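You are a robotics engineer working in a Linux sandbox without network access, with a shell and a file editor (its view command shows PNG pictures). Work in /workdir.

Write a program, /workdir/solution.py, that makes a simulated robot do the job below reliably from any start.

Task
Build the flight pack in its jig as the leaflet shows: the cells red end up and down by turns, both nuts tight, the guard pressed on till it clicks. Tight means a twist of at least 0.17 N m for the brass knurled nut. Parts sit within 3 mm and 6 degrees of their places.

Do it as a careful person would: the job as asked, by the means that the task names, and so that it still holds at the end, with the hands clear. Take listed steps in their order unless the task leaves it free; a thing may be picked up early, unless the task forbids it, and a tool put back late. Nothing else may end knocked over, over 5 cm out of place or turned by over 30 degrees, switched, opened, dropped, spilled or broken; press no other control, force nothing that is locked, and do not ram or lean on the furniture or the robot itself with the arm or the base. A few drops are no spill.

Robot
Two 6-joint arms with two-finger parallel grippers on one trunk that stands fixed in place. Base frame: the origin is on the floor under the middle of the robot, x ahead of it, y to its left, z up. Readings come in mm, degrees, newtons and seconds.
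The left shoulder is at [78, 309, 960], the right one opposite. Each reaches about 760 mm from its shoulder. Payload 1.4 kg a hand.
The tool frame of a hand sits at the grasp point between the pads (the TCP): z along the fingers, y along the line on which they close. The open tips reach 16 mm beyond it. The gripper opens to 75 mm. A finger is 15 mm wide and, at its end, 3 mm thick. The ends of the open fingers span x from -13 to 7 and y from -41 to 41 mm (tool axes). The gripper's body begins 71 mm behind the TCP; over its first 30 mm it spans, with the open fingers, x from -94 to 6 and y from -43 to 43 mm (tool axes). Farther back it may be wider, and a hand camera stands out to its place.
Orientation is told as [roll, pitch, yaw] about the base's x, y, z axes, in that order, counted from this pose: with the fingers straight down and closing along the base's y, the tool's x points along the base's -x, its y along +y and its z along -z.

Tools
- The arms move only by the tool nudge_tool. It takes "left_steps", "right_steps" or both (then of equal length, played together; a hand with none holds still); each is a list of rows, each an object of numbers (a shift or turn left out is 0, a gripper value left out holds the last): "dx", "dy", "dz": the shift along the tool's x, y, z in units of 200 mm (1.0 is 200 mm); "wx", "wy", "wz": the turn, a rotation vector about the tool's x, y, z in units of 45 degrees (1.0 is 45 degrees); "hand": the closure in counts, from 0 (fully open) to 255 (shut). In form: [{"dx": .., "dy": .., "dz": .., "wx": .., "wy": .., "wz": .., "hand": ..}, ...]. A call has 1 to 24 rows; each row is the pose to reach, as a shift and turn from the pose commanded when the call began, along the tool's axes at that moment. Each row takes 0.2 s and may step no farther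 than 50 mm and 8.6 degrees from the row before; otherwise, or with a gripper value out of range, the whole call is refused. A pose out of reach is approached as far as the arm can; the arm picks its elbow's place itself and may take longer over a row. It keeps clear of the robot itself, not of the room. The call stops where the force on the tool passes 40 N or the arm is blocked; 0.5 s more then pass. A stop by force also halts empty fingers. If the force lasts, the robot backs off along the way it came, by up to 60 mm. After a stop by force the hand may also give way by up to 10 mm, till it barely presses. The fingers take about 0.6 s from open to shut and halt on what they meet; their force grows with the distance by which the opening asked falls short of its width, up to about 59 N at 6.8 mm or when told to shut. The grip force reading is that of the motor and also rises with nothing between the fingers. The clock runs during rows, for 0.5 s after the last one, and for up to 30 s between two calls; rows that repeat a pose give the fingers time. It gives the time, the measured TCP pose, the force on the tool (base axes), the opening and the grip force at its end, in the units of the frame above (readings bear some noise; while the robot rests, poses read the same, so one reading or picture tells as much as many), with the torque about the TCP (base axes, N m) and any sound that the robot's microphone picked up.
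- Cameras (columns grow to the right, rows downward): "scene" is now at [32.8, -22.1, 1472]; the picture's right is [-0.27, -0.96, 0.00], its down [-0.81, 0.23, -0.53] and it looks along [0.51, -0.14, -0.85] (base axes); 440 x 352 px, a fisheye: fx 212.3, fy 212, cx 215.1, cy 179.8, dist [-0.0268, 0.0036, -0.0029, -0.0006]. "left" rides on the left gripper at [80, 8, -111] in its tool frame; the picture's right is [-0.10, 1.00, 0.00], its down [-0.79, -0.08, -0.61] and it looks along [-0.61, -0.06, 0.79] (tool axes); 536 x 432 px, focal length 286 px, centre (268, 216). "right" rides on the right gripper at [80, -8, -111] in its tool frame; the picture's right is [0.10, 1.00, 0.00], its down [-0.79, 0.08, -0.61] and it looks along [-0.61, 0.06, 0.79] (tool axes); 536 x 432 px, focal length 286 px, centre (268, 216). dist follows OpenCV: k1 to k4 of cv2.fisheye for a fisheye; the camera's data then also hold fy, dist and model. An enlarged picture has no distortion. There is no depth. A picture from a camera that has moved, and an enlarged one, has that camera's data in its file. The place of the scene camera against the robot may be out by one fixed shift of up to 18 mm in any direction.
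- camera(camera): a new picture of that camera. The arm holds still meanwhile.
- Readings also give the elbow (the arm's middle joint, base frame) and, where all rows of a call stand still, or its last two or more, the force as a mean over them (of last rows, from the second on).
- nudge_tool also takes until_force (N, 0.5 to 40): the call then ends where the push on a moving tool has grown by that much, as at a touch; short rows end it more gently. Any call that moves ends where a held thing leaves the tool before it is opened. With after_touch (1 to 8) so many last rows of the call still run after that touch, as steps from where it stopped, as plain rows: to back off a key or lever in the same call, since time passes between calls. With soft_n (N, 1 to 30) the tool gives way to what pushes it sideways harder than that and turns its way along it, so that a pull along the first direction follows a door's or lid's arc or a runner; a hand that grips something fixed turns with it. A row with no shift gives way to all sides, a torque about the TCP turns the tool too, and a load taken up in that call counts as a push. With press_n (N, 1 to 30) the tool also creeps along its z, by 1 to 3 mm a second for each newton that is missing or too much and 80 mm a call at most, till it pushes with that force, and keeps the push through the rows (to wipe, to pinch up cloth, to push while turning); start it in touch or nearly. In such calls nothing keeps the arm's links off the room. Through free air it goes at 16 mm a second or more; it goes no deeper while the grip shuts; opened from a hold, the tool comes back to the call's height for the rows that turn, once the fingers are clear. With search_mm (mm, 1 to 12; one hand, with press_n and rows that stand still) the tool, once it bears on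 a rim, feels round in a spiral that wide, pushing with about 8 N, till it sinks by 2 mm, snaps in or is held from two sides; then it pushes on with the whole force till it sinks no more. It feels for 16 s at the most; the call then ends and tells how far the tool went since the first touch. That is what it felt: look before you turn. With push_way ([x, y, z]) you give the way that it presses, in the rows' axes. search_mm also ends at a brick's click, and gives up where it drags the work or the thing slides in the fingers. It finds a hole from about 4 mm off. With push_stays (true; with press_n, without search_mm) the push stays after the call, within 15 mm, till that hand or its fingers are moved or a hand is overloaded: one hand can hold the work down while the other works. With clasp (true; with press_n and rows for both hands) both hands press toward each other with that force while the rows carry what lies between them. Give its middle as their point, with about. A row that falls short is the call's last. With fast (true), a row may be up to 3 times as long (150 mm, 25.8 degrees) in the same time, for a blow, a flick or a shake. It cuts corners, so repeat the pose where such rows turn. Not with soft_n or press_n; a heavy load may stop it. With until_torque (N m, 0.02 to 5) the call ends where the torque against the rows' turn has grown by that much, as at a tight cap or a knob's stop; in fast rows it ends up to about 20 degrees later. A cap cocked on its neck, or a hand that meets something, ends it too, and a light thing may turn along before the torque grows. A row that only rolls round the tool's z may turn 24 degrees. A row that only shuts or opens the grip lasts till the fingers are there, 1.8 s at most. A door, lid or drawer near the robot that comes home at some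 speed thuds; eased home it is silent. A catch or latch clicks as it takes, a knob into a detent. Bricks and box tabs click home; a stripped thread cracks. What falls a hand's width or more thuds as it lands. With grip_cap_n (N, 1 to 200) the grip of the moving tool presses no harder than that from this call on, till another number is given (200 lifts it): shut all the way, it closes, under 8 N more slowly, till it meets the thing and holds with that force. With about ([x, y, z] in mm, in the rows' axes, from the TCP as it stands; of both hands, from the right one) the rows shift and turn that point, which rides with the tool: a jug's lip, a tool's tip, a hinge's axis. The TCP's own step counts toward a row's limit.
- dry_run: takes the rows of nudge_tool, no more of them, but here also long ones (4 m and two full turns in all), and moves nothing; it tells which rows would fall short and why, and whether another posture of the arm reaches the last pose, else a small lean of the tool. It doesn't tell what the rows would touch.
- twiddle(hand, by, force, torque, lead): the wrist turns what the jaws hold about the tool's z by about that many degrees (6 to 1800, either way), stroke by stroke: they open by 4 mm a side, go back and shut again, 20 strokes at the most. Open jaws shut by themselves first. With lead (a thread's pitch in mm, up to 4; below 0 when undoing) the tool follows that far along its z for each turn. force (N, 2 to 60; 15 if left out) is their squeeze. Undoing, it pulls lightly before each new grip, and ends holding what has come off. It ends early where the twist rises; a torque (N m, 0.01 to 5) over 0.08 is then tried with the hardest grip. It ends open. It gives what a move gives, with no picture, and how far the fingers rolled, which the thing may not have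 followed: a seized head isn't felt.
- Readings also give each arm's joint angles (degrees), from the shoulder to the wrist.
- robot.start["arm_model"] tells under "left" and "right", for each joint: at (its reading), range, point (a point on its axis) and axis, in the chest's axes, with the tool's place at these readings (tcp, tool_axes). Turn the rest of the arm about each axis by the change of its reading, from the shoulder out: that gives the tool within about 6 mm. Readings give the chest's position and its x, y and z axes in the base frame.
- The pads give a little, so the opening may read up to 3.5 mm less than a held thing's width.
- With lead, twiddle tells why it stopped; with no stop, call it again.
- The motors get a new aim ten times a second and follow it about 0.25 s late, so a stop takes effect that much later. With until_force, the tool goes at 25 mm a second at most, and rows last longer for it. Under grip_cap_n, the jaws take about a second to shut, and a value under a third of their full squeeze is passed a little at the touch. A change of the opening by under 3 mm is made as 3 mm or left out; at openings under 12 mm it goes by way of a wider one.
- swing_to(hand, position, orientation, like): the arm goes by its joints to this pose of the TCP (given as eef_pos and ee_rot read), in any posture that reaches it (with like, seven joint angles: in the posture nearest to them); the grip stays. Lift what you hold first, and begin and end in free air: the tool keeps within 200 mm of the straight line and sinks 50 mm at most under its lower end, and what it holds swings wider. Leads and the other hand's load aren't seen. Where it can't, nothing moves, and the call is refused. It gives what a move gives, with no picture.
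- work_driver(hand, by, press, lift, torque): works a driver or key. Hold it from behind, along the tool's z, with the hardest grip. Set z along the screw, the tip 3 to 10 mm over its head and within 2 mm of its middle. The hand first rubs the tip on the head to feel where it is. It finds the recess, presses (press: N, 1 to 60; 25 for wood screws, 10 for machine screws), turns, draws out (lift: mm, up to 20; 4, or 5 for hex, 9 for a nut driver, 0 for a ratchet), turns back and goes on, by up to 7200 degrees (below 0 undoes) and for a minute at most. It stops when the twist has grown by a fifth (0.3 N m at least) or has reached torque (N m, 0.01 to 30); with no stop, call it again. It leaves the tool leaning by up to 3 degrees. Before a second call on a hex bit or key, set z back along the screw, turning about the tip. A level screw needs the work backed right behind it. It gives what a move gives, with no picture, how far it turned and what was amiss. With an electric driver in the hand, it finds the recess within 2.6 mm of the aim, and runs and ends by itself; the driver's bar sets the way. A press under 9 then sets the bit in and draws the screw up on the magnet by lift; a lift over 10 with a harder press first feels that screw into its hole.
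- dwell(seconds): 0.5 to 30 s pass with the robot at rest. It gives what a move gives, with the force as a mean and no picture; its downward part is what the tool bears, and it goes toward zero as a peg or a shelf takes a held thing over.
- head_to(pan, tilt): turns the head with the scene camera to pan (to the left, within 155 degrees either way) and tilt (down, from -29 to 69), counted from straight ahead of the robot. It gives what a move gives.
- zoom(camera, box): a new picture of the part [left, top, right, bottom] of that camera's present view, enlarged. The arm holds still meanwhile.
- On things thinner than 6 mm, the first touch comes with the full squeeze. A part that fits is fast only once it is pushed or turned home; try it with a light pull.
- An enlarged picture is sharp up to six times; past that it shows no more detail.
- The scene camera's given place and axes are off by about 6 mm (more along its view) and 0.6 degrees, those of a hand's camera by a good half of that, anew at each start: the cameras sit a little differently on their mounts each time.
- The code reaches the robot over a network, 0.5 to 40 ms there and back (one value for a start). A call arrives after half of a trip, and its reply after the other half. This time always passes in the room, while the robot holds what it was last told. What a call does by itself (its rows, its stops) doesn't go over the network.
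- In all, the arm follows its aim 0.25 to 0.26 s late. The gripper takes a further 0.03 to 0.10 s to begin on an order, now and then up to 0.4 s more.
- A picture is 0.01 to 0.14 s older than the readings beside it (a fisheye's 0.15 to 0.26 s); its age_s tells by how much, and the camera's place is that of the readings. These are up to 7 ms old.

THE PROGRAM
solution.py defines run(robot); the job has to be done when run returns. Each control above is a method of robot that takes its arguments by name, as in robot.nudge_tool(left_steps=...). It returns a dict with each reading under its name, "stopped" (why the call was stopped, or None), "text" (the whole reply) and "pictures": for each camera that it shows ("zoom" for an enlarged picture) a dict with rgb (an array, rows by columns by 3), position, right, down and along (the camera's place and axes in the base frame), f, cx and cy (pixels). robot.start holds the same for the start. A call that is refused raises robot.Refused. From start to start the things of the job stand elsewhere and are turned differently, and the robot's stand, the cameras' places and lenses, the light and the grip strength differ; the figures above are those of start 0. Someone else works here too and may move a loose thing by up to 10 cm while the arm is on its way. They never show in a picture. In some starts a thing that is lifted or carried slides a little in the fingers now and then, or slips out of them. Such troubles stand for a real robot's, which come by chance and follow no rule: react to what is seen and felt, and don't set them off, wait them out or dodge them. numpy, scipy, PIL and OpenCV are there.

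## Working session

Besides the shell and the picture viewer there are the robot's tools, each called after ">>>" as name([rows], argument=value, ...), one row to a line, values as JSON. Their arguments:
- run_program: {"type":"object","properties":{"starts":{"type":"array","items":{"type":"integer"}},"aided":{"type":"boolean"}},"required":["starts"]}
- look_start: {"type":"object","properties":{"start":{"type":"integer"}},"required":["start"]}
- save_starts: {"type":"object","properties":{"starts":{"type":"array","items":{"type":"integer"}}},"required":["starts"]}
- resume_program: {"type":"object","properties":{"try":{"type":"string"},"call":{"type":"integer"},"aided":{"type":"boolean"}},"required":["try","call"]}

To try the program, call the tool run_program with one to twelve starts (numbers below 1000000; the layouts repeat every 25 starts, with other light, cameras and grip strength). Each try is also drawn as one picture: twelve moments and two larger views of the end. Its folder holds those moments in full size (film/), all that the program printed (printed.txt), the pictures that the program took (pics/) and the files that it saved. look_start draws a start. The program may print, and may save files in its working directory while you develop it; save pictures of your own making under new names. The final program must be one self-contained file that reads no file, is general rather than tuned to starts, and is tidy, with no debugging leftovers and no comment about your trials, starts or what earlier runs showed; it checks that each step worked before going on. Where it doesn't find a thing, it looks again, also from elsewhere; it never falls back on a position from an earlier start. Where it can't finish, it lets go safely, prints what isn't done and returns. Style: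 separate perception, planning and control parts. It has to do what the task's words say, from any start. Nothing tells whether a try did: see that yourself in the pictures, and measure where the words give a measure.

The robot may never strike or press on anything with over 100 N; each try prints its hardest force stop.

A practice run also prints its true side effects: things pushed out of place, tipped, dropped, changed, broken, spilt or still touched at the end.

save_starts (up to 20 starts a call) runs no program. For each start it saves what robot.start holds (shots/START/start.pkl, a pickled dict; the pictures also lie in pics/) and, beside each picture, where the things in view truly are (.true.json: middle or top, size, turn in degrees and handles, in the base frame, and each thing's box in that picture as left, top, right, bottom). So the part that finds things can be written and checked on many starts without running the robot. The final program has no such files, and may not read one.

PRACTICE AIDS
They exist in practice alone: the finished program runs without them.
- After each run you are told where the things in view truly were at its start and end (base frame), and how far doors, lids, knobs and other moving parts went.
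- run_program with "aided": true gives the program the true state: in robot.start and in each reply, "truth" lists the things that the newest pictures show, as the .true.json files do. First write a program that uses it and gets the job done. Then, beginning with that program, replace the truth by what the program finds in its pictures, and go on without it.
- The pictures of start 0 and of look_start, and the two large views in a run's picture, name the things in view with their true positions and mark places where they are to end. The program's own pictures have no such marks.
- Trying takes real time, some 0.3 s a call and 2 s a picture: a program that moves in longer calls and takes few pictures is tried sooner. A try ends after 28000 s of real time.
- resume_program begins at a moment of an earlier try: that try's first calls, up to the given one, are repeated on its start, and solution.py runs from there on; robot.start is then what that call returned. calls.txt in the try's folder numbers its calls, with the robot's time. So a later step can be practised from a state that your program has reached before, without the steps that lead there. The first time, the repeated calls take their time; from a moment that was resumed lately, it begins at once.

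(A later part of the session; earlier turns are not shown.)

```bash
cd /workdir; cat src/a_base.py src/b_shapes.py src/d_parts.py
```

```text
"""Builds the flight pack in its jig.

The file has four parts: geometry (poses, shapes of the parts), perception (finding the parts and
fitting their shapes to the pictures), planning (reach, clearance, grasps) and control (the arms
and the assembly steps). Lengths are in mm, angles in radians unless a name says degrees.
"""
import itertools
import re
from contextlib import suppress
from functools import cache, partial

import cv2
import numpy as np
from scipy.linalg import block_diag
from scipy.optimize import linprog
from scipy.spatial import ConvexHull
from scipy.spatial.transform import Rotation

cv2.setNumThreads(1)

# ======================================================================================
# Geometry
# ======================================================================================

DEG = np.pi / 180
UP = np.array([0.0, 0.0, 1.0])
FINGERS_DOWN = np.diag([-1.0, 1.0, -1.0])


def unit(v):
    v = np.asarray(v, float)
    return v / np.maximum(np.linalg.norm(v, axis=-1, keepdims=True), 1e-12)


def rot(vector):
    return Rotation.from_rotvec(vector).as_matrix()


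def rotvec(matrix):
    return Rotation.from_matrix(matrix).as_rotvec()


def pose(position=(0, 0, 0), axes=None):
    out = np.eye(4)
    out[:3, 3] = position
    if axes is not None:
        out[:3, :3] = axes
    return out


def flat_pose(x, y, z, yaw=0.0):
    return pose((x, y, z), rot(UP * yaw))


def inverse(t):
    return pose(-t[:3, :3].T @ t[:3, 3], t[:3, :3].T)


def apply(t, points):
    return np.asarray(points, float) @ t[:3, :3].T + t[:3, 3]


def shifted(t, shift):
    return pose(t[:3, 3] + shift, t[:3, :3])


def nudged(t, twist):
    """The pose after a small shift and turn along its own axes."""
    return t @ pose(twist[:3], rot(twist[3:]))


def twist_between(a, b):
    d = inverse(a) @ b
    return np.r_[d[:3, 3], rotvec(d[:3, :3])]


def displaced(tool, error):
    """A pose shifted, and turned about its own origin, along the base axes."""
    return pose(tool[:3, 3] + error[:3], rot(error[3:]) @ tool[:3, :3])


def displacement(a, b):
    return np.r_[b[:3, 3] - a[:3, 3], rotvec(b[:3, :3] @ a[:3, :3].T)]


def blend(a, b, share):
    turn = rotvec(a[:3, :3].T @ b[:3, :3])
    return pose(a[:3, 3] + share * (b[:3, 3] - a[:3, 3]), a[:3, :3] @ rot(turn * share))


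def yaw_of(t):
    return np.arctan2(t[1, 0], t[0, 0])


def tilt_of(t):
    return np.arccos(np.clip(t[2, 2], -1, 1))


def wrap(angle, period=2 * np.pi):
    return (angle + period / 2) % period - period / 2


def orthonormal(matrix):
    u, _, vt = np.linalg.svd(matrix)
    return u @ vt


def levelled(axes):
    """The axes after the least turn that sets one of them upright."""
    k = np.argmax(np.abs(axes[2]))
    nearest = axes[:, k] * np.sign(axes[2, k])
    return rot(unit(np.cross(nearest, UP)) * np.arccos(min(nearest[2], 1))) @ axes


def spread(shift, turn_deg):
    """Standard deviations of a pose along its own axes."""
    return np.r_[np.broadcast_to(shift, 3), np.broadcast_to(turn_deg, 3) * DEG].astype(float)


def lying_spread(freedom, t):
    """A spread given for an upright body, along the axes of one that may lie on its side."""
    return np.sqrt(freedom.reshape(2, 3) ** 2 @ levelled(t[:3, :3]) ** 2).ravel()


class Frame:
    """A pose that may ride on another frame; its home is where it is known to belong there."""

    def __init__(self, local, parent=None):
        self.local, self.parent, self.home = local, parent, None

    @property
    def world(self):
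        return self.local if self.parent is None else self.parent.world @ self.local

    def chain(self):
        return [self] + (self.parent.chain() if self.parent else [])

    def attach(self, parent):
        world = self.world
        self.parent, self.home = parent, None
        self.local = world if parent is None else inverse(parent.world) @ world


class Prism:
    """An upright box (half sizes hx, hy, corner radius r) or cylinder (radius r alone)."""

    def __init__(self, material, z0, z1, x=0.0, y=0.0, hx=None, hy=None, r=0.0, rims='tb', sides=True):
        self.material, self.z0, self.z1, self.x, self.y, self.r = material, z0, z1, x, y, r
        self.round = hx is None
        self.hx, self.hy = (r, r) if self.round else (hx, hy)
        self.rims, self.sides = rims, sides

    def outline(self, step):
        """Points and tangents along the outline, without the rounded corners of a box."""
        if self.round:
            count = max(12, int(round(2 * np.pi * self.r / step / 4)) * 4)
            a = (np.arange(count) + 0.5) * 2 * np.pi / count
            return self.r * np.c_[np.cos(a), np.sin(a)] + (self.x, self.y), np.c_[-np.sin(a), np.cos(a)]
        points, tangents = [], []
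        for axis, half, other in ((0, self.hx, self.hy), (1, self.hy, self.hx)):
            along = stations(self.r - half, half - self.r, step)
            for side in (-other, other):
                p = np.c_[along, np.full(len(along), side)]
                points.append(p if axis == 0 else p[:, ::-1])
                tangents.append(np.tile(np.eye(2)[axis], (len(along), 1)))
        return np.vstack(points) + (self.x, self.y), np.vstack(tangents)

    def skin(self, step):
        """Points spread over the surface."""
        x, y, z = (np.linspace(low, high, int((high - low) / step) + 2)
                   for low, high in ((-self.hx, self.hx), (-self.hy, self.hy), (self.z0, self.z1)))
        if self.round:
            rim, face = self.outline(step)[0], np.array(box_points(x, y))
            face = face[np.hypot(*face.T) < self.r]
        else:
            rim = np.array(box_points(x, y[[0, -1]]) + box_points(x[[0, -1]], y)) + (self.x, self.y)
            face = np.array(box_points(x[1:-1], y[1:-1])).reshape(-1, 2)
        rings = [(rim, height) for height in z] + [(face + (self.x, self.y), height) for height in z[[0, -1]]]
        return np.vstack([np.c_[xy, np.full(len(xy), height)] for xy, height in rings])

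    def uprights(self):
        """Centres of the upright roundings, whose silhouettes depend on the view."""
        if self.round:
            return [(self.x, self.y, 0, 0)]
        return [(self.x + i * (self.hx - self.r), self.y + j * (self.hy - self.r), i, j)
                for i in (-1, 1) for j in (-1, 1)]


def box_points(*spans):
    return list(itertools.product(*spans))


def stations(low, high, step):
    """Evenly spread positions between two ends; short stretches get them closer together."""
    length = high - low
    if length < 0.8:
        return np.zeros(0)
    count = int(round(max(length / (2 * step), min(length / step * 1.4, 8), 1)))
    return low + length * (np.arange(count) + 0.5) / count


def prism_table(prisms):
    return np.array([[p.x, p.y, p.hx, p.hy, p.z0, p.z1, p.round] for p in prisms], float).reshape(-1, 7)


def slab(origin, inverse_dir, low, high):
    a, b = (low - origin) * inverse_dir, (high - origin) * inverse_dir
    return np.minimum(a, b), np.maximum(a, b)


def prism_spans(table, origin, dirs):
    """Where rays enter and leave each prism, and through which face (0 x, 1 y, 2 end)."""
    x, y, hx, hy, z0, z1, is_round = table.T
    dx, dy, dz = dirs.T[:, :, None]
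    x_in, x_out = slab(origin[0], 1 / dx, x - hx, x + hx)
    y_in, y_out = slab(origin[1], 1 / dy, y - hy, y + hy)
    k = is_round > 0
    if k.any():
        ox, oy = origin[0] - x[k], origin[1] - y[k]
        a, b = dx * dx + dy * dy, dx * ox + dy * oy
        disc = b * b - a * (ox * ox + oy * oy - hx[k] ** 2)
        root = np.where(disc > 0, np.sqrt(np.abs(disc)), -1.0)
        x_in[:, k], x_out[:, k] = (-b - root) / a, (-b + root) / a
        y_in[:, k], y_out[:, k] = -np.inf, np.inf
    z_in, z_out = slab(origin[2], 1 / dz, z0, z1)
    t_in = np.maximum(np.maximum(x_in, y_in), z_in)
    t_out = np.minimum(np.minimum(x_out, y_out), z_out)
    return t_in, t_out, 2 * (t_in == z_in) + (t_in == y_in), 2 * (t_out == z_out) + (t_out == y_out)


class Shape:
    """Solid prisms; the holes pierce the first of them, the marks are painted on."""

    def __init__(self, solids, holes=(), marks=(), step=2.5):
        self.solids, self.holes, self.marks = list(solids), list(holes), list(marks)
        drawn = self.solids + self.marks
        self.table, self.hole_table = prism_table(drawn), prism_table(self.holes)
        self.materials = np.array([MATERIALS.index(p.material) for p in drawn])
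        t = self.table
        self.low = np.r_[(t[:, :2] - t[:, 2:4]).min(0), t[:, 4].min()]
        self.high = np.r_[(t[:, :2] + t[:, 2:4]).max(0), t[:, 5].max()]
        self.corners = np.array(box_points(*zip(self.low, self.high)))
        points, tangents, self.upright = [], [], []
        for p in drawn + self.holes:
            xy, tangent = p.outline(step)
            for z in [z for z, rim in ((p.z1, 't'), (p.z0, 'b')) if rim in p.rims]:
                points.append(np.c_[xy, np.full(len(xy), z)])
                tangents.append(np.c_[tangent, np.zeros(len(xy))])
            if p.sides:
                self.upright += [(*u, p.r, z) for u in p.uprights() for z in stations(p.z0, p.z1, step)]
        self.points, self.tangents = np.vstack(points), np.vstack(tangents)
        self.upright = np.array(self.upright).reshape(-1, 6)
        self.skin = np.vstack([p.skin(max(step, 4.0)) for p in self.solids])
        self.centre = (self.low + self.high) / 2

    def edges(self, eye):
        """Points and tangents of the edges for an eye at that place; the last item tells which count."""
        x, y, i, j, r, z = np.tile(self.upright, (2, 1)).T
        side = np.repeat([1, -1], len(self.upright))
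        dx, dy = eye[0] - x, eye[1] - y
        a = np.arctan2(dy, dx) + side * np.arccos(np.clip(r / np.maximum(np.hypot(dx, dy), 1e-6), 0, 1))
        outer = (np.cos(a) * i >= 0) & (np.sin(a) * j >= 0)
        points = np.vstack([self.points, np.c_[x + r * np.cos(a), y + r * np.sin(a), z]])
        tangents = np.vstack([self.tangents, np.tile(UP, (len(x), 1))])
        return points, tangents, np.r_[np.ones(len(self.points), bool), outer]

    def cast(self, origin, dirs):
        """Distance, material, face number and flatness of the first surface along each ray."""
        t_in, t_out, face, _ = prism_spans(self.table, origin, dirs)
        rows = np.arange(len(dirs))
        if self.holes:
            h_in, h_out, _, h_face = prism_spans(self.hole_table, origin, dirs)
            inside = (h_in <= t_in[:, :1] + 0.01) & (t_in[:, :1] < h_out)
            which, through = inside.argmax(1), inside.any(1)
            t_in[:, 0] = np.where(through, h_out[rows, which], t_in[:, 0])
            face[:, 0] = np.where(through, h_face[rows, which] + 4, face[:, 0])
        t_in[(t_in >= t_out - 0.005) | (t_in < 0)] = np.inf
        first = t_in.argmin(1)
        face = face[rows, first]
        return t_in[rows, first], self.materials[first], first * 8 + face, face % 4 >= 2


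class Hull:
    """A convex piece of the gripper; its edges are those of its silhouette."""

    def __init__(self, points, step=1.5):
        self.corners = np.array(points, float)
        hull = ConvexHull(self.corners)
        self.planes = np.unique(hull.equations.round(5), axis=0)
        self.low, self.high = self.corners.min(0), self.corners.max(0)
        rows = []
        for i, j in itertools.combinations(range(len(points)), 2):
            faces = [k for k, face in enumerate(hull.simplices) if i in face and j in face]
            if len(faces) == 2:
                a, b = self.corners[[i, j]]
                rows += [np.r_[a + unit(b - a) * s, unit(b - a), hull.equations[faces].ravel()]
                         for s in stations(0, np.linalg.norm(b - a), step)]
        self.points, self.tangents, self.face_a, self.face_b = np.split(np.array(rows), [3, 6, 10], axis=1)

    def edges(self, eye):
        return self.points, self.tangents, (self.face_a @ np.r_[eye, 1]) * (self.face_b @ np.r_[eye, 1]) < 0

    def cast(self, origin, dirs):
        slope = dirs @ self.planes[:, :3].T
        t = -(self.planes[:, :3] @ origin + self.planes[:, 3]) / np.where(slope == 0, 1e-12, slope)
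        t_in = np.where(slope < 0, t, -np.inf).max(1)
        t_out = np.where(slope >= 0, t, np.inf).min(1)
        zeros = np.zeros(len(dirs), int)
        return np.where((t_in < t_out) & (t_in > 0), t_in, np.inf), zeros + MATERIALS.index('robot'), zeros, zeros > 0


class Body(Frame):
    def __init__(self, name, shape, local, parent=None):
        super().__init__(local, parent)
        self.name, self.shape = name, shape

    @property
    def centre(self):
        return apply(self.world, self.shape.centre)

    @property
    def outline(self):
        return apply(self.world, self.shape.corners)

    @property
    def skin(self):
        return apply(self.world, self.shape.skin)

    def lies_on(self, other):
        planes = ConvexHull(other.outline[:, :2], qhull_options='QJ').equations
        over = self.skin[(self.skin[:, :2] @ planes[:, :2].T + planes[:, 2]).max(1) < 0]
        return len(over) > 0 and over[:, 2].min() > other.outline[:, 2].min() + 3


POSTS = (-75.0, 75.0)
POCKETS = [(i - 2.5) * 21.5 for i in range(6)]
RACK_HOLES = box_points((-52.0, 0.0, 52.0), (-28.0, 28.0))
CONNECTOR_X = 26.0
POST_TOP = 93.0


def bar(material, height):
    return Prism(material, 0, height, hx=84, hy=13.5, r=3)


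def post_holes(radius, height):
    return [Prism(None, 0, height, x=x, r=radius, sides=False) for x in POSTS]


def patch(material, z, **outline):
    return Prism(material, z - 0.1, z + 0.05, rims='t', sides=False, **outline)


# Each shape has its long axis along x, its red end toward -x and its underside at z = 0.
SHAPES = dict(
    jig=Shape([Prism('grey', 5.5, 14.5, hx=94, hy=24, r=4), Prism('wood', 0, 5.5, hx=109.8, hy=34)],
              [Prism(None, 5.5, 14.5, hx=84.6, hy=14.1, sides=False)],
              [patch('red', 14.55, x=-90, hx=3.9, hy=20), Prism('red', 5.8, 14.1, x=-79, y=-24, hx=13, hy=0.1)]),
    rack=Shape([Prism('wood', 0, 19.6, hx=74, hy=48)],
               [Prism(None, 4, 19.6, x=x, y=y, r=10.1, rims='t', sides=False) for x, y in RACK_HOLES], step=4),
    stand=Shape([Prism('wood', 0, 3.4, hx=62, hy=20)] + [Prism('wood', 3.4, 13.4, x=x, hx=3.9, hy=17.9)
                                                         for x in (-50, 50)], step=4),
    shell=Shape([bar('black', 23.9)] + [Prism(m, 23.9, 54.5, x=x, r=4.45) for m, x in zip(('red', 'steel'), POSTS)]
                + [Prism('steel', 54.5, POST_TOP, x=x, r=2.5, rims='') for x in POSTS],
                [Prism(None, 4, 23.9, x=x, r=9.56, rims='t', sides=False) for x in POCKETS],
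                [Prism(('red', 'white')[i % 2], 11.6, 22, x=x, y=y, hx=6.1, hy=0.1)
                 for i, x in enumerate(POCKETS) for y in (-13.5, 13.5)]
                + [patch('gold', 4.05, x=x, r=4.9) for x in POCKETS]),
    cell=Shape([Prism('teal', 0, 52.7, r=9), Prism('red', 52.7, 63.9, r=9, rims='t'),
                Prism('steel', 63.9, 65, r=4.4, rims='t', sides=False)],
               marks=[Prism('steel', -0.05, 0.1, r=7.2, rims='b', sides=False)]),
    spacer=Shape([bar('orange', 9.8)],
                 [Prism(None, 0, 9.8, x=x, r=9.74, sides=False) for x in POCKETS] + post_holes(2.83, 9.8)),
    board=Shape([bar('green', 1.8), Prism('yellow', 1.8, 12, x=CONNECTOR_X, hx=10.5, hy=6.6, r=1.5, rims='b'),
                 Prism('yellow', 12, 19.4, x=CONNECTOR_X, hx=7.8, hy=4, r=1.5, rims='t')], post_holes(2.87, 1.8),
                [patch('copper', 1.8, x=x, y=-9.3, hx=17.1, hy=1.7) for x in (-43, 0, 43)]),
    cover=Shape([bar('blue', 9.7)],
                post_holes(2.72, 9.7) + [Prism(None, 0, 9.7, x=CONNECTOR_X, hx=11.64, hy=7.64, sides=False)]),
    nut=Shape([Prism('brass', 4.5, 12.5, r=11.5, rims='b'), Prism('brass', 4.5, 13, r=11, rims='t', sides=False),
               Prism('brass', 0, 4.5, r=6.5, rims='b', sides=False)],
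              marks=[patch('black', 13, r=2.8), Prism('black', -0.05, 0.1, r=2.8, rims='b', sides=False)], step=1.2),
    guard=Shape([Prism('red', 0, 14.1, hx=10.4, hy=6.6, r=2)],
                [Prism(None, 0, 12, hx=8.4, hy=4.6, rims='b', sides=False)], step=1.5),
    leaflet=Shape([Prism('table', 0, 290, y=5, hx=220, hy=5)], step=14))

# How many times a shape looks the same in a full turn about its z; 0 for a round one.
SYMMETRY = dict(jig=1, rack=2, stand=2, shell=1, cell=0, spacer=2, board=1, cover=1, nut=0, guard=2)


def resting(name, turn):
    """The pose of a shape that is turned over like that and lies on the plane z = 0, its middle over the origin."""
    shape, axes = SHAPES[name], rot(np.array(turn) * DEG)
    middle = axes @ shape.centre
    return pose((-middle[0], -middle[1], -(shape.corners @ axes.T)[:, 2].min()), axes)


UPRIGHT, OVER, SIDEWAYS, ENDWAYS = (0, 0, 0), (180, 0, 0), (90, 0, 0), (0, 90, 0)
RESTS = dict(shell=[UPRIGHT], spacer=[UPRIGHT], board=[UPRIGHT], cover=[UPRIGHT], cell=[UPRIGHT, OVER, SIDEWAYS],
             nut=[UPRIGHT, OVER, SIDEWAYS], guard=[UPRIGHT, OVER, SIDEWAYS, ENDWAYS])
STOCK = dict(shell=1, board=1, spacer=1, cover=1, cell=6, nut=2, guard=1)


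def distinct_yaws(name, rest, step_deg):
    """Turns about the vertical that give a resting shape all its different looks."""
    count = SYMMETRY[name] if rest in (UPRIGHT, OVER) else 1
    return np.arange(0, 360 / count if count else 1, step_deg) * DEG


class Slot:
    """Where a kind of part goes on its base, how far above that it first meets the base, the play that it has
    there, and the height from which it is brought down."""

    def __init__(self, name, local, entry, play, rise):
        self.name, self.local, self.entry, self.play, self.rise = name, local, entry, play, rise


COVER_TOP = 81.0
THREAD_LENGTH, THREAD_PITCH = 4.7, 0.8
SHELL_SLOT = Slot('shell', pose((0, 0, 6)), 9, 0.6, 28)
CELL_SLOTS = [Slot('cell', pose((x, 0, 4)) @ resting('cell', rest), 19.9, 0.55, 76)
              for first, rest in ((0, UPRIGHT), (1, OVER)) for x in POCKETS[first::2]]
PLATE_SLOTS = [Slot(name, pose((0, 0, level)), POST_TOP - level, 1.0, POST_TOP - level + 18)
               for name, level in (('spacer', 55), ('board', 69), ('cover', 71))]
NUT_SLOTS = [Slot('nut', pose((x, 0, COVER_TOP + THREAD_LENGTH)), POST_TOP - COVER_TOP - THREAD_LENGTH, 1.0, 26)
             for x in POSTS]
GUARD_SLOT = Slot('guard', pose((CONNECTOR_X, 0, COVER_TOP)), 7.4, 0.6, 26)
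SLOTS = [SHELL_SLOT, *CELL_SLOTS, *PLATE_SLOTS, *NUT_SLOTS, GUARD_SLOT]
ON_TABLE = Slot('table', np.eye(4), 0, 3.0, 30)


def finger_piece(sections, sign):
    """Sections give z, the front and back x, and the thickness at front and back."""
    return Hull([(x, sign * t, z) for z, front, back, thick, thin in sections
                 for x, t in ((front, 0), (front, thick), (back, 0), (back, thin))])


FINGER_SECTIONS = [(16, 6.2, -5.8, 2.7, 2.2), (-12.8, 7.8, -26.5, 6.4, 2.5), (-42, 8.6, -46, 17.7, 5),
                   (-68, 9.3, -100, 27.8, 14)]
FINGER_HULLS = {sign: [finger_piece(FINGER_SECTIONS[k:k + 2], sign) for k in range(3)] for sign in (-1, 1)}
PALM_HULLS = [
    Hull(box_points((-96, 10), (-46, 46), (-105, -67))),
    Hull(box_points((-80, -8), (-36, 36), (-200, -105))),
    Hull([(x, y, z) for x, z in ((64, -92), (100, -120), (82, -146), (0, -130), (0, -110)) for y in (-30, 30)])]
```

```bash
cd /workdir; cat src/h_kin.py src/i_plan.py
```

```text
# ======================================================================================
# Planning
# ======================================================================================

MOVING_JOINTS = [0, 1, 3, 4, 5, 6]


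def skew(v):
    return np.array([[0, -v[2], v[1]], [v[2], 0, -v[0]], [-v[1], v[0], 0]])


class Kinematics:
    """Forward and inverse kinematics of one arm, in the terms of its readings."""

    def __init__(self, start, side):
        model = start['arm_model'][side]
        chest = pose(start['chest position'], orthonormal(np.array(start['chest axes']).T))
        self.zero = np.array(model['at'])[MOVING_JOINTS] * DEG
        self.limits = np.array(model['range'])[MOVING_JOINTS] * DEG
        self.points = apply(chest, np.array(model['point'])[MOVING_JOINTS])
        self.axes = unit(np.array(model['axis'])[MOVING_JOINTS] @ chest[:3, :3].T)
        self.tool = chest @ pose(model['tcp'], orthonormal(np.array(model['tool_axes']).T))
        tool, points, axes = self.chain(np.array([0, 0, 90, 90, 90, 0]) * DEG)
        self.base = points[0]
        self.signs = np.sign([axes[0, 2], axes[4, 0], axes[5, 2]])
        wrist = np.r_[points[5, :2], points[4, 2]]
        self.wrist = apply(inverse(tool), wrist)
        self.shoulder = np.array([points[1, 0] - self.base[0], points[1, 2]])
        self.upper = points[2, 2] - points[1, 2]
        fore = points[3] - points[2]
        self.fore, self.fore_angle = np.hypot(fore[0], fore[2]), np.arctan2(fore[0], fore[2])
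        self.link, self.motor = points[3, 2] - wrist[2], points[4, 0] - wrist[0]

    def chain(self, q):
        t, points, axes = np.eye(4), [], []
        for point, axis, angle in zip(self.points, self.axes, q - self.zero):
            points.append(apply(t, point))
            axes.append(t[:3, :3] @ axis)
            k = skew(axis)
            turn = np.eye(3) + np.sin(angle) * k + (1 - np.cos(angle)) * k @ k
            t = t @ pose(point - turn @ point, turn)
        return t @ self.tool, np.array(points), np.array(axes)

    def forward(self, q):
        return self.chain(q)[0]

    def jacobian(self, q):
        """Shift and turn of the tool along the base axes for each joint."""
        tool, points, axes = self.chain(q)
        return np.vstack([np.cross(axes, tool[:3, 3] - points).T, axes.T])

    def solve(self, tools):
        """Joint angles for one or many tool poses, and the angle left to the nearest limit."""
        axes = tools[..., :3, :3]
        wrist = tools[..., :3, 3] + axes @ self.wrist
        dx, dy = wrist[..., 0] - self.base[0], wrist[..., 1] - self.base[1]
        swing = np.arctan2(dy, dx)
        m = axes @ FINGERS_DOWN
        c, s = np.cos(swing)[..., None], np.sin(swing)[..., None]
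        row0, row1 = c * m[..., 0, :] + s * m[..., 1, :], c * m[..., 1, :] - s * m[..., 0, :]
        pitch = np.arctan2(row0[..., 2], m[..., 2, 2])
        side = np.arcsin(np.clip(-row1[..., 2], -1, 1))
        roll = np.arctan2(row1[..., 0], row1[..., 1])
        r = np.hypot(dx, dy) + self.link * np.sin(pitch) - self.shoulder[0]
        z = wrist[..., 2] + self.link * np.cos(pitch) - self.shoulder[1]
        cosine = (r * r + z * z - self.upper ** 2 - self.fore ** 2) / (2 * self.upper * self.fore)
        bend = np.arccos(np.clip(cosine, -1, 1))
        q2 = np.arctan2(r, z) - np.arctan2(self.fore * np.sin(bend), self.upper + self.fore * np.cos(bend))
        q3 = bend - self.fore_angle + np.pi / 2
        q = np.stack([self.signs[0] * swing, q2, q3, pitch + np.pi - q2 - q3, np.pi / 2 + self.signs[1] * side,
                      self.signs[2] * roll], -1)
        room = np.minimum(q - self.limits[:, 0], self.limits[:, 1] - q).min(-1)
        return q, np.minimum(room, np.where(cosine < 1, (bend - 14 * DEG) / 2, 1 - cosine - 7 * DEG))

    def exact(self, tool):
        q = self.solve(tool)[0]
        for _ in range(2):
            at = self.forward(q)
            miss = np.r_[tool[:3, 3] - at[:3, 3], 200 * rotvec(tool[:3, :3] @ at[:3, :3].T)]
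            j = self.jacobian(q) * np.repeat([1, 200], 3)[:, None]
            q = q + np.linalg.solve(j.T @ j + 20 * np.eye(6), j.T @ miss)
        return q

    def outermost(self, q):
        """For one or many postures, the spot under whichever of the wrist's two motors lies farther out."""
        swing, pitch = self.signs[0] * q[..., 0], q[..., 1:4].sum(-1) - np.pi
        reach = (self.shoulder[0] + self.upper * np.sin(q[..., 1])
                 - self.fore * np.cos(q[..., 1] + q[..., 2] + self.fore_angle)
                 + np.maximum(0, self.motor * np.cos(pitch) - self.link * np.sin(pitch)))
        return self.base + reach[..., None] * np.stack([np.cos(swing), np.sin(swing), 0 * swing], -1)

    def fused(self, angles, tool):
        """The posture that suits both the rounded joint readings and the rounded pose reading."""
        scale = 1 / spread(0.1, 0.04)
        j = self.jacobian(angles) * scale[:, None]
        miss = displacement(self.forward(angles), tool) * scale
        return angles + np.linalg.solve(j.T @ j + np.eye(6) / (0.04 * DEG) ** 2, j.T @ miss)
TIP = np.array([0.0, 0.0, 10.0])
TIP_CORNERS = np.array([[6.2, 0, 16], [-5.8, 0, 16], [-26.5, 0, -12.8]])
FULL_OPENING = 75.0
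LEAST_ROOM = 5 * DEG
LEAST_GAP = 1.2
LIFT = 30.0
REGRASP_COST = 3.0


class Surroundings:
    """Tells how far the gripper and what it holds stay from the things on the table and from the room."""

    FAR, WRIST_RADIUS = 40.0, 58.0
    FINGERS = FINGER_HULLS[1]
    FINGER_CORNERS = np.vstack([hull.corners for hull in FINGERS])
    PALM_CORNERS = np.vstack([hull.corners for hull in PALM_HULLS])

    def __init__(self, scene, without=()):
        bodies = [body for body in [*scene.bodies, scene.leaflet] if body not in without]
        self.points = np.vstack([body.skin for body in bodies]).T.astype(np.float32, order='C')
        self.walls = np.array([-inverse(wall)[0] for wall in scene.walls])

    def near(self, frame, low, high):
        """The points near a box, in its frame."""
        back = inverse(frame).astype(np.float32)
        local = back[:3, :3] @ self.points + back[:3, 3:]
        return local[:, ((local > low[:, None] - self.FAR) & (local < high[:, None] + self.FAR)).all(0)].T

    def from_walls(self, points):
        return (points @ self.walls[:, :3].T + self.walls[:, 3]).min()

    def wrist(self, arm, q):
        """How far the wrist stays from the walls in one or many postures."""
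        spots = arm.kin.outermost(q) + arm.errors.base_shift
        return (spots @ self.walls[:, :3].T + self.walls[:, 3]).min(-1) - self.WRIST_RADIUS

    def from_hulls(self, hulls, points):
        return min((hull.planes[:, :3] @ points.T + hull.planes[:, 3:]).max(0).min(initial=self.FAR) for hull in hulls)

    def gripper(self, tool, opening, extra=np.zeros((0, 3))):
        """Extra points count as things too; the bulky parts behind the fingers are given a wider berth."""
        local = np.vstack([self.near(tool, np.array([-100, -66, -200]), np.array([100, 66, 16])),
                           apply(inverse(tool), extra)])
        folded = np.c_[local[:, 0], np.abs(local[:, 1]) - opening / 2, local[:, 2]]
        fingers = self.FINGER_CORNERS + (0, opening / 2, 0)
        bulk = apply(tool, np.vstack([self.PALM_CORNERS, fingers[16:], fingers[16:] * (1, -1, 1)]))
        tips = apply(tool, np.vstack([fingers[:8], fingers[:8] * (1, -1, 1)]))
        bulk_gap = min(self.from_hulls(PALM_HULLS, local), bulk[:, 2].min() - TABLE_Z, self.from_walls(bulk))
        return min(self.from_hulls(self.FINGERS, folded), self.from_walls(tips), bulk_gap - 4)

    def part(self, shape, place):
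        local = self.near(place, shape.low, shape.high)
        gap = self.FAR
        for p in shape.solids:
            out = np.abs(local - (p.x, p.y, (p.z0 + p.z1) / 2)) - (p.hx, p.hy, (p.z1 - p.z0) / 2)
            if p.round:
                out = np.c_[np.hypot(local[:, 0] - p.x, local[:, 1] - p.y) - p.r, out[:, 2]]
            gap = (np.linalg.norm(np.maximum(out, 0), axis=1) + np.minimum(out.max(1), 0)).min(initial=gap)
        return min(gap, self.from_walls(apply(place, shape.corners)))

    def travel(self, tool, opening, held):
        """Clearance in free flight, where the table counts as well."""
        gap = min(self.gripper(tool, opening), lowest_corner(tool, TIP_CORNERS) - TABLE_Z)
        if held is not None:
            place = tool @ held.local
            gap = min(gap, self.part(held.shape, place), apply(place, held.shape.corners)[:, 2].min() - TABLE_Z)
        return gap


def lowest_corner(poses, corners):
    return poses[..., 2, 3] + (poses[..., 2, :3] @ corners.T).min(-1)


class Grasps:
    """The ways to hold a kind of part: tool poses in its frame, its width between the fingers, and a cost."""

    def __init__(self, spots, turns, leans=range(-50, 51, 5)):
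        """Spots give where the fingertips go and what that costs; turns give the closing way and the width."""
        rows = []
        for (*point, cost), (turn, width), lean in itertools.product(spots, turns.items(), leans):
            axes = rot(UP * turn * DEG) @ rot((0, lean * DEG, 0)) @ FINGERS_DOWN
            rows.append((pose(point - axes @ TIP, axes), width, cost))
        self.holds, self.widths, self.costs = map(np.array, zip(*rows))


def bar_spots(heights):
    return [(x, 0, z, (x / 45) ** 2 + cost) for x in (-72, *range(-60, 61, 15), 72) for z, cost in heights.items()]


ANY_LEAN = range(-180, 180, 5)
FLAT_BAR_GRASPS = Grasps(bar_spots({7.8: 0, 9.6: 0.3, 11.5: 1.5}), {0: 27, 180: 27})
GRASPS = dict(
    shell=Grasps(bar_spots({18.5: 0, 21: 0.3})[2:-2], {0: 27, 180: 27}), spacer=FLAT_BAR_GRASPS, cover=FLAT_BAR_GRASPS,
    board=Grasps([(CONNECTOR_X, 0, 12.6, 0)], {0: 13.2, 90: 21, 180: 13.2, 270: 21}),
    cell=Grasps([(0, 0, 53, 0), (0, 0, 12, 0), (0, 0, 58, 0.5), (0, 0, 7, 0.5)], {0: 18}, ANY_LEAN),
    nut=Grasps([(0, 0, 9.5, 0), (0, 0, 11, 0.2)], {0: 22.6}, ANY_LEAN),
    guard=Grasps([(0, 0, 9, 0), (0, 0, 11, 0.2)], {0: 13.2, 90: 20.8, 180: 13.2, 270: 20.8}, ANY_LEAN))


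@cache
def spins(name, round_count=36):
    """The turns about its own z that leave a kind of part looking the same."""
    count = SYMMETRY[name] or round_count
    return np.array([flat_pose(0, 0, 0, 2 * np.pi * k / count) for k in range(count)])


def reach_costs(arm, tools, rise, around):
    """Infinite where the arm cannot hold the tool so; low for an upright hand, far from joint limits and walls."""
    costs = np.full(tools.shape[:-2], np.inf)
    sound = (tools[..., 2, 2] < -0.4) & (np.abs(tools[..., 2, 1]) < 0.2)
    sound[sound] = ((lowest_corner(tools[sound], TIP_CORNERS) > TABLE_Z + 0.9)
                    & (lowest_corner(tools[sound], Surroundings.PALM_CORNERS) > TABLE_Z + 5))
    tools = tools[sound]
    lean = np.arccos(np.minimum(-tools[:, 2, 2], 1)) / (42 * DEG)
    tools[:, :3, 3] -= arm.errors.base_shift
    q, room = arm.kin.solve(tools)
    tools[:, 2, 3] += rise
    room, gap = np.minimum(room, arm.kin.solve(tools)[1]), around.wrist(arm, q)
    cost = (3 * np.maximum(0, 1 - room / (20 * DEG)) ** 2 + 5 * np.maximum(0, 1 - gap / 40) ** 2
            + lean ** 4 + 0.5 * lean ** 2)
    costs[sound] = np.where((room > LEAST_ROOM) & (gap > 14), cost, np.inf)
    return costs


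class Stop:
    """A place where a part is taken or left, how far the hand must rise over it, and how much its costs weigh."""

    def __init__(self, name, place, rise, around, weight=1.0):
        self.name, self.place, self.rise, self.around, self.weight = name, place, rise, around, weight
        self.itself = apply(place, SHAPES[name].skin)
        self.crowdings, self.reach = {}, {}

    def tools(self, picks=slice(None)):
        return (self.place @ spins(self.name))[None] @ GRASPS[self.name].holds[picks, None]

    def reach_costs(self, arm):
        if arm not in self.reach:
            self.reach[arm] = self.weight * reach_costs(arm, self.tools(), self.rise, self.around)
        return self.reach[arm]

    def crowding(self, grasp, spin):
        """The cost of the gripper's nearness to things on its way down, and the opening that gives the most room."""
        if (grasp, spin) not in self.crowdings:
            tool, width = self.tools([grasp])[0, spin], GRASPS[self.name].widths[grasp]
            shut, options = self.around.gripper(tool, width) + 2, []
            for play in (9.0, 6.0, 3.5):
                gap = min(play, shut)
                for height in np.linspace(0, self.rise, 4):
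                    if gap >= LEAST_GAP:
                        gap = min(gap, self.around.gripper(shifted(tool, UP * height), width + 2 * play, self.itself))
                options.append((gap, width + 2 * play))
                if gap >= min(0.7 * play, shut) or gap < -7:
                    break
            gap, opening = max(options)
            cost = 2.5 * max(0, 1 - gap / 6) ** 2 + 1.2 * (shut < 2.8) if gap >= LEAST_GAP else np.inf
            self.crowdings[grasp, spin] = cost, opening
        return self.crowdings[grasp, spin]

    def best_spin(self, arm, grasp):
        """The cheapest of the part's like-looking turns for a grasp: cost, tool pose and opening."""
        best, costs = (np.inf, None, None), self.reach_costs(arm)[grasp]
        for spin in np.argsort(costs):
            if costs[spin] >= best[0]:
                break
            crowding, opening = self.crowding(grasp, spin)
            cost = costs[spin] + self.weight * crowding
            if cost < best[0]:
                best = (cost, self.tools([grasp])[0, spin], opening)
        return best

    def least_costs(self, arms):
        """For each arm and grasp, the cost as far as reach alone tells."""
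        return np.array([self.reach_costs(arm).min(1) for arm in arms])

    def full_costs(self, arms):
        return np.array([[self.best_spin(arm, k)[0] for k in range(len(GRASPS[self.name].holds))] for arm in arms])


class Transfer:
    """One arm takes a part with one grasp and leaves it elsewhere."""

    def __init__(self, arm, grasp, cost, source, target):
        self.arm, self.grasp, self.cost, self.source, self.target = arm, grasp, cost, source, target
        self.part = self.slot = None
        self.width = GRASPS[target.name].widths[grasp]
        _, take_tool, self.take_opening = source.best_spin(arm, grasp)
        _, leave_tool, self.leave_opening = target.best_spin(arm, grasp)
        self.hold = inverse(source.place) @ take_tool
        self.place = leave_tool @ inverse(self.hold)


def plan_transfer(arms, source, target, extra=0.0, limit=np.inf):
    """The cheapest way to move a part between two stops with one grasp, or None; extra costs go by arm and grasp."""
    own = GRASPS[source.name].costs + np.array([[0.25 * arm.parked] for arm in arms]) + extra
    bounds = own + source.least_costs(arms) + target.least_costs(arms)
    best = None
    for side, grasp in zip(*np.unravel_index(np.argsort(bounds, axis=None), bounds.shape)):
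        if bounds[side, grasp] >= limit:
< truncated lines 296-336 >
... onward = np.minimum(onward, 50)
    bounds = (there + source.full_costs(arms) + extra).min((1, 2)) + onward
    best = None
    for k in np.argsort(bounds)[:30]:
        if bounds[k] >= limit:
            break
        plan = plan_transfer(arms, source, stops[k], extra, limit - onward[k])
        check = plan and plan_transfer(arms, stops[k], goal)
        if plan:
            plan.cost += check.cost + REGRASP_COST if check else onward[k] + 1
            if plan.cost < limit:
                best, limit = plan, plan.cost
    return best


class Pull:
    """Shut fingertips go down behind one end of a flat bar and swing that end round toward the arm."""

    TIP_HEIGHT, START_GAP = 1.5, 11.0

    def __init__(self, arm, part, contact, angle, axes):
        self.arm, self.part, self.contact, self.angle, self.axes = arm, part, np.array(contact), angle, axes
        self.cost, self.slot = np.inf, None

    def places(self):
        """Friction makes the bar turn about a point beyond its middle."""
        x, y = self.contact
        pivot = pose((x - np.sign(x) * np.hypot(x, self.part.shape.high[0]), 0, 0))
        angles = -np.sign(x * y) * np.arange(0, self.angle + 0.01, 3 * DEG)
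        return np.array([self.part.world @ pivot @ flat_pose(0, 0, 0, angle) @ inverse(pivot) for angle in angles])

    def tools(self):
        """Tool poses from a start clear of the bar; the finger's front edge bears on the bar's far top edge."""
        edge = np.r_[self.contact, self.part.shape.high[2]]
        start = apply(self.part.world, edge + (0, np.sign(edge[1]) * self.START_GAP, 0))
        points = np.array([start, *(apply(place, edge) for place in self.places())])
        way = self.axes[:, 2]
        corners = points + way * (TABLE_Z + self.TIP_HEIGHT - points[:, 2:]) / way[2]
        return np.array([pose(corner - self.axes @ TIP_CORNERS[0], self.axes) for corner in corners])


def plan_pull(arms, part, scene, goal):
    """The pull that leaves a bar where it is easiest to go on with it, or None."""
    around, with_part = Surroundings(scene, [part]), Surroundings(scene)
    holding, options = goal.full_costs(arms), []
    for x, y, angle in box_points((-70, -52, 52, 70), (-13.5, 13.5), np.array([30, 45, 60, 75]) * DEG):
        places = Pull(None, part, (x, y), angle, None).places()
        onward = 0
        for place in places[[-3, -1]]:
            there = Stop(part.name, place, LIFT, around).least_costs(arms) + GRASPS[part.name].costs
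            onward = max(onward, min((there + holding).min(), there.min() + REGRASP_COST + 4))
        crowding = max(0, 6 - min(around.part(part.shape, place) for place in places[2::2]))
        at_edge = apply(places[-1], part.shape.corners)[:, 0].min() < scene.front + 30
        for arm, turn, lean in box_points(arms, (-20, 0, 20), range(20, 51, 5)) if not at_edge else []:
            way = apply(part.world, (x, y, 0)) - arm.kin.base
            axes = rot(UP * (np.arctan2(way[1], way[0]) + turn * DEG)) @ rot((0, -lean * DEG, 0)) @ FINGERS_DOWN
            pull = Pull(arm, part, (x, y), angle, axes)
            if np.isfinite(onward):
                reach = reach_costs(arm, pull.tools()[[0, -1]], LIFT, around).max()
                pull.cost = onward + 0.6 * reach + crowding + 2 * angle + abs(turn) / 40
                options.append(pull)
    for pull in sorted(options, key=lambda pull: pull.cost)[:300]:
        tools = pull.tools()
        descent = [with_part.gripper(shifted(tools[0], UP * height), 0) for height in (0, LIFT / 2, LIFT)]
        if np.isfinite(pull.cost) and min(descent) > 2 and min(around.gripper(tool, 0) for tool in tools[::2]) > 3:
            return pull
    return None


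def plan_put_down(arm, scene, random):
    """A near, free place on the table that suits the grip on a held part, and the opening to let go of it with."""
    part, options = arm.held, []
    for stop in table_stops(scene, part, 300, random):
        places = stop.place @ spins(part.name)
        costs = reach_costs(arm, places @ inverse(part.local), LIFT, stop.around)
        costs += np.linalg.norm(stop.place[:3, 3] - part.centre) / 100
        options.append((costs.min(), places[costs.argmin()], stop.around))
    for cost, place, around in sorted(options, key=lambda option: option[0]):
        if np.isfinite(cost) and around.gripper(place @ inverse(part.local), arm.opening + 14) > 3:
            return place, arm.opening + 14
    raise Trouble(f'no place to put the {part.name} down')


class Planner:
    """Chooses the next move toward filling a slot: the part itself, a new grasp on it, or something in its way."""

    FAIR_COST = 9.0

    def __init__(self, scene, arms):
        self.scene, self.arms = scene, arms
        self.random = np.random.default_rng(0)
        self.doubts = {name: np.zeros((len(arms), len(grasps.holds))) for name, grasps in GRASPS.items()}

    def distrust(self, plan):
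        """Makes grasps like one that failed a little dearer."""
        if isinstance(plan, Pull):
            return
        holds = GRASPS[plan.part.name].holds
        apart = ((holds - holds[plan.grasp])[:, :3] ** 2 / (0.15, 0.15, 0.15, 400)).sum((1, 2))
        self.doubts[plan.part.name][self.arms.index(plan.arm)] += np.exp(-apart)

    def source(self, part):
        return Stop(part.name, part.world, clear_rise(self.scene, part), Surroundings(self.scene, [part]))

    def goal(self, part, slot):
        place = self.scene.base_for(slot).world @ slot.local
        return Stop(part.name, place, slot.rise, Surroundings(self.scene, [part]), 1.5)

    def by_table(self, part, source, goal, limit=np.inf):
        stops = table_stops(self.scene, part, 250, self.random)
        return plan_by_way_of(self.arms, source, stops, goal, self.doubts[part.name], limit)

    def aside(self, part):
        """A move that takes a part out of the way, to where it will be easy to fetch."""
        source = self.source(part)
        plan = self.by_table(part, source, self.goal(part, next(slot for slot in SLOTS if slot.name == part.name)))
        for stop in table_stops(self.scene, part, 40, self.random) if plan is None else []:
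            plan = plan or plan_transfer(self.arms, source, stop, self.doubts[part.name])
        if plan:
            plan.part = part
        return plan

    def onward(self, parts, slot):
        """The cheapest move that brings one of the parts to the slot, or nearer to it."""
        best, limit = None, np.inf
        ends = {part: (self.source(part), self.goal(part, slot)) for part in parts}
        for part in parts:
            plan = plan_transfer(self.arms, *ends[part], self.doubts[part.name], limit)
            if plan:
                plan.part, plan.slot, best, limit = part, slot, plan, plan.cost
        for part in sorted(parts, key=lambda part: -part.world[2, 2] * slot.local[2, 2])[:3]:
            plan = self.by_table(part, *ends[part], limit) if limit > self.FAIR_COST else None
            if plan:
                plan.part, best, limit = part, plan, plan.cost
        if limit > self.FAIR_COST + 3 and slot.name in ('spacer', 'cover') and not is_propped(parts[0]):
            pull = plan_pull(self.arms, parts[0], self.scene, ends[parts[0]][1])
            best = pull if pull and pull.cost < limit + 3 else best
        return best

    def next_move(self, slot):
        loose, parts = self.scene.loose(), self.scene.loose(slot.name)
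        if not parts:
            raise Trouble(f'no {slot.name} was found')
        parts = [part for part in parts if part.lies_on(self.scene.jig)] or parts
        for body in loose:
            if body not in parts and any(body.lies_on(under) for under in [self.scene.jig, *parts]):
                plan = self.aside(body)
                if plan:
                    return plan
        plan = self.onward(parts, slot)
        gaps = {body: np.linalg.norm(body.skin[::7, None] - parts[0].skin[::7], axis=-1).min()
                for body in loose if body not in parts and plan is None}
        for body in sorted(gaps, key=gaps.get):
            plan = plan or (self.aside(body) if gaps[body] < Surroundings.FAR else None)
        if plan is None:
            raise Trouble(f'no way to move the {slot.name}')
        return plan


class Stroke:
    """The turn that an arm gives a nut on its post with one grip, clockwise from above."""

    OPENING = 44.0
    STEP, LONGEST = 5 * DEG, 170 * DEG
    HOLDS = Grasps([(0, 0, 14, 0)], {0: 23}, range(-55, 56, 5)).holds

    def __init__(self, arm, nut, hold, start, span):
        self.arm, self.nut, self.hold, self.start, self.span = arm, nut, hold, start, span

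    def tool(self, angle, lift=0.0):
        return flat_pose(*(self.nut.world[:3, 3] + UP * lift), self.start - angle) @ self.hold

    def angles(self, end):
        return np.linspace(0, end, int(end / (8 * DEG)) + 2)

    def way_back(self, start):
        """Postures that take the open fingers back in an arch, well above the cover."""
        arch = [(start * (1 - share), 10 * np.sin(np.pi * share) ** 0.7) for share in np.linspace(0.05, 0.95, 13)]
        return [self.arm.posture_for(self.tool(angle, lift)) for angle, lift in [*arch, (0, 0)]]

    def turned(self):
        """How far the hand has turned since the stroke's start."""
        return wrap(self.start - yaw_of(self.arm.tool.world @ inverse(self.hold)) - self.span / 2) + self.span / 2


def plan_stroke(arms, nut, around):
    """The longest stroke for a nut on its post, with the hand not leaning more than need be."""
    best, best_worth = None, -np.inf
    seat = apply(nut.parent.world, (nut.local[0, 3], 0, COVER_TOP))
    turns = np.array([flat_pose(*seat, yaw) for yaw in np.arange(0, 2 * np.pi - 0.01, Stroke.STEP)])
    for hold in Stroke.HOLDS:
        tools = turns @ hold
        clear = np.array([around.gripper(tool, Stroke.OPENING) > 2 for tool in tools])
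        for arm in arms:
            span = -Stroke.STEP
            for k, fits in enumerate(np.tile(clear & (reach_costs(arm, tools, 16, around) < 4), 2)):
                span = min(span + Stroke.STEP, Stroke.LONGEST) if fits else -Stroke.STEP
                worth = np.log(max(span, 0.01)) - 0.8 * np.arccos(-hold[2, 2]) - 0.05 * arm.parked
                if span > 25 * DEG and worth > best_worth:
                    best, best_worth = Stroke(arm, nut, hold, k * Stroke.STEP, span), worth
    if best is None:
        raise Trouble('the nut is out of reach')
    return best


ROW_SPAN = np.array([3.6, 3.6, 4.5, 6.0, 6.0, 7.0]) * DEG


def row_marks(route):
    """After how many rows each posture of a route is reached."""
    return np.r_[0, np.cumsum(np.abs(np.diff(route, axis=0) / ROW_SPAN).max(1) + 1e-6)]


class Router:
    """Finds postures that take an arm, with its fingers at that opening, clear of everything."""

    GAP, MOST_SHORTFALL = 20.0, 12.0
    LEAST_SHOULDER = -12 * DEG
    LEVERS = np.array([500, 500, 450, 300, 260, 130])
    SWING_FIRST = np.array([0.85, 0.15, 0.15, 0.15, 0.5, 0.5])

    def __init__(self, arm, scene, opening=None):
        self.arm, self.kin, self.around = arm, arm.kin, Surroundings(scene, [arm.held])
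        self.opening = arm.opening if opening is None else opening

    def raised(self, q, level, tuck):
        """The posture with the elbow bent further and the shoulder tipped back till all is above a level."""
        held, limits = self.arm.held, self.kin.limits
        for lift in np.arange(0, 50, 2) * DEG:
            out = q + np.array([0, -lift - tuck / 2, tuck, lift - tuck / 2, 0, 0])
            out[2] += min(0, out[1] - self.LEAST_SHOULDER)
            out[1] = max(out[1], self.LEAST_SHOULDER)
            out = np.clip(out, limits[:, 0] + LEAST_ROOM, limits[:, 1] - LEAST_ROOM)
            tool = self.kin.forward(out)
            lowest = lowest_corner(tool, TIP_CORNERS)
            if held is not None:
                lowest = min(lowest, lowest_corner(tool @ held.local, held.shape.corners))
            if lowest >= TABLE_Z + level:
                break
        return out

    def arches(self, start, goal):
        """Ways between two postures, the shortest first: direct, and over several levels."""
        routes = [[start, goal]]
        for level, tucks in itertools.product((45, 75, 105, 130, 160, 200), ((0, 0), (20, 0), (0, 20), (35, 35))):
            first, last = (self.raised(q, level, tuck * DEG) for q, tuck in zip((start, goal), tucks))
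            inner, outer = sorted((first, last), key=lambda q: q[1])
            corner = inner + (outer - inner) * self.SWING_FIRST
            routes += [[start, first, last, goal], [start, first, corner, last, goal]]
        return sorted(routes, key=lambda route: row_marks(route)[-1])

    def shortfall(self, route, limit, growth=0.2):
        """How much the clearance along a route falls short of what is wanted, which grows away from its ends."""
        lengths = np.r_[0, np.cumsum(np.abs(np.diff(route, axis=0) * self.LEVERS).sum(1) + 1e-6)]
        along = np.linspace(0, lengths[-1], int(lengths[-1] / 14) + 2)
        track = np.c_[route, [self.arm.error_at(q) for q in route]]
        track = np.array([np.interp(along, lengths, column) for column in track.T]).T
        walls = self.around.wrist(self.arm, track[:, :6])
        if walls.min() < min(walls[0], walls[-1], self.GAP) - 4:
            return np.inf

        def gap(k):
            tool = displaced(self.kin.forward(track[k, :6]), track[k, 6:])
            return self.around.travel(tool, self.opening, self.arm.held)

        wanted = np.minimum(np.minimum(gap(0) + growth * along, gap(-1) + growth * along[::-1]) - 3, self.GAP)
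        shortfall = 0.0
        for k in np.argsort(np.arange(len(along)) % 6, kind='stable'):
            shortfall = max(shortfall, wanted[k] - gap(k))
            if shortfall > limit:
                break
        return shortfall

    def upright(self, q, rise):
        """The posture with the hand that much higher, and the shortfall on the way up to it."""
        if not rise:
            return q, 0.0
        top, room = self.kin.solve(shifted(self.kin.forward(q), UP * rise))
        return top, self.shortfall([q, top], np.inf, 0) * 3 if room > 2 * DEG else np.inf

    def plan(self, goal):
        """The most direct route with room enough; in tight places it begins or ends straight up or down."""
        best, limit = None, self.MOST_SHORTFALL
        for rises in ((0, 0), (0, 60), (60, 0), (60, 60), (30, 30)):
            ends, shortfalls = zip(*map(self.upright, (self.arm.q, goal), rises))
            for route in self.arches(*ends) if limit > max(4, *shortfalls) else []:
                shortfall = max(self.shortfall(route, limit), *shortfalls)
                if shortfall < limit:
                    best, limit = [*route, goal], shortfall
                if limit <= max(shortfalls):
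                    break
        if best is None:
            raise Trouble('no clear way for the arm')
        return best
```

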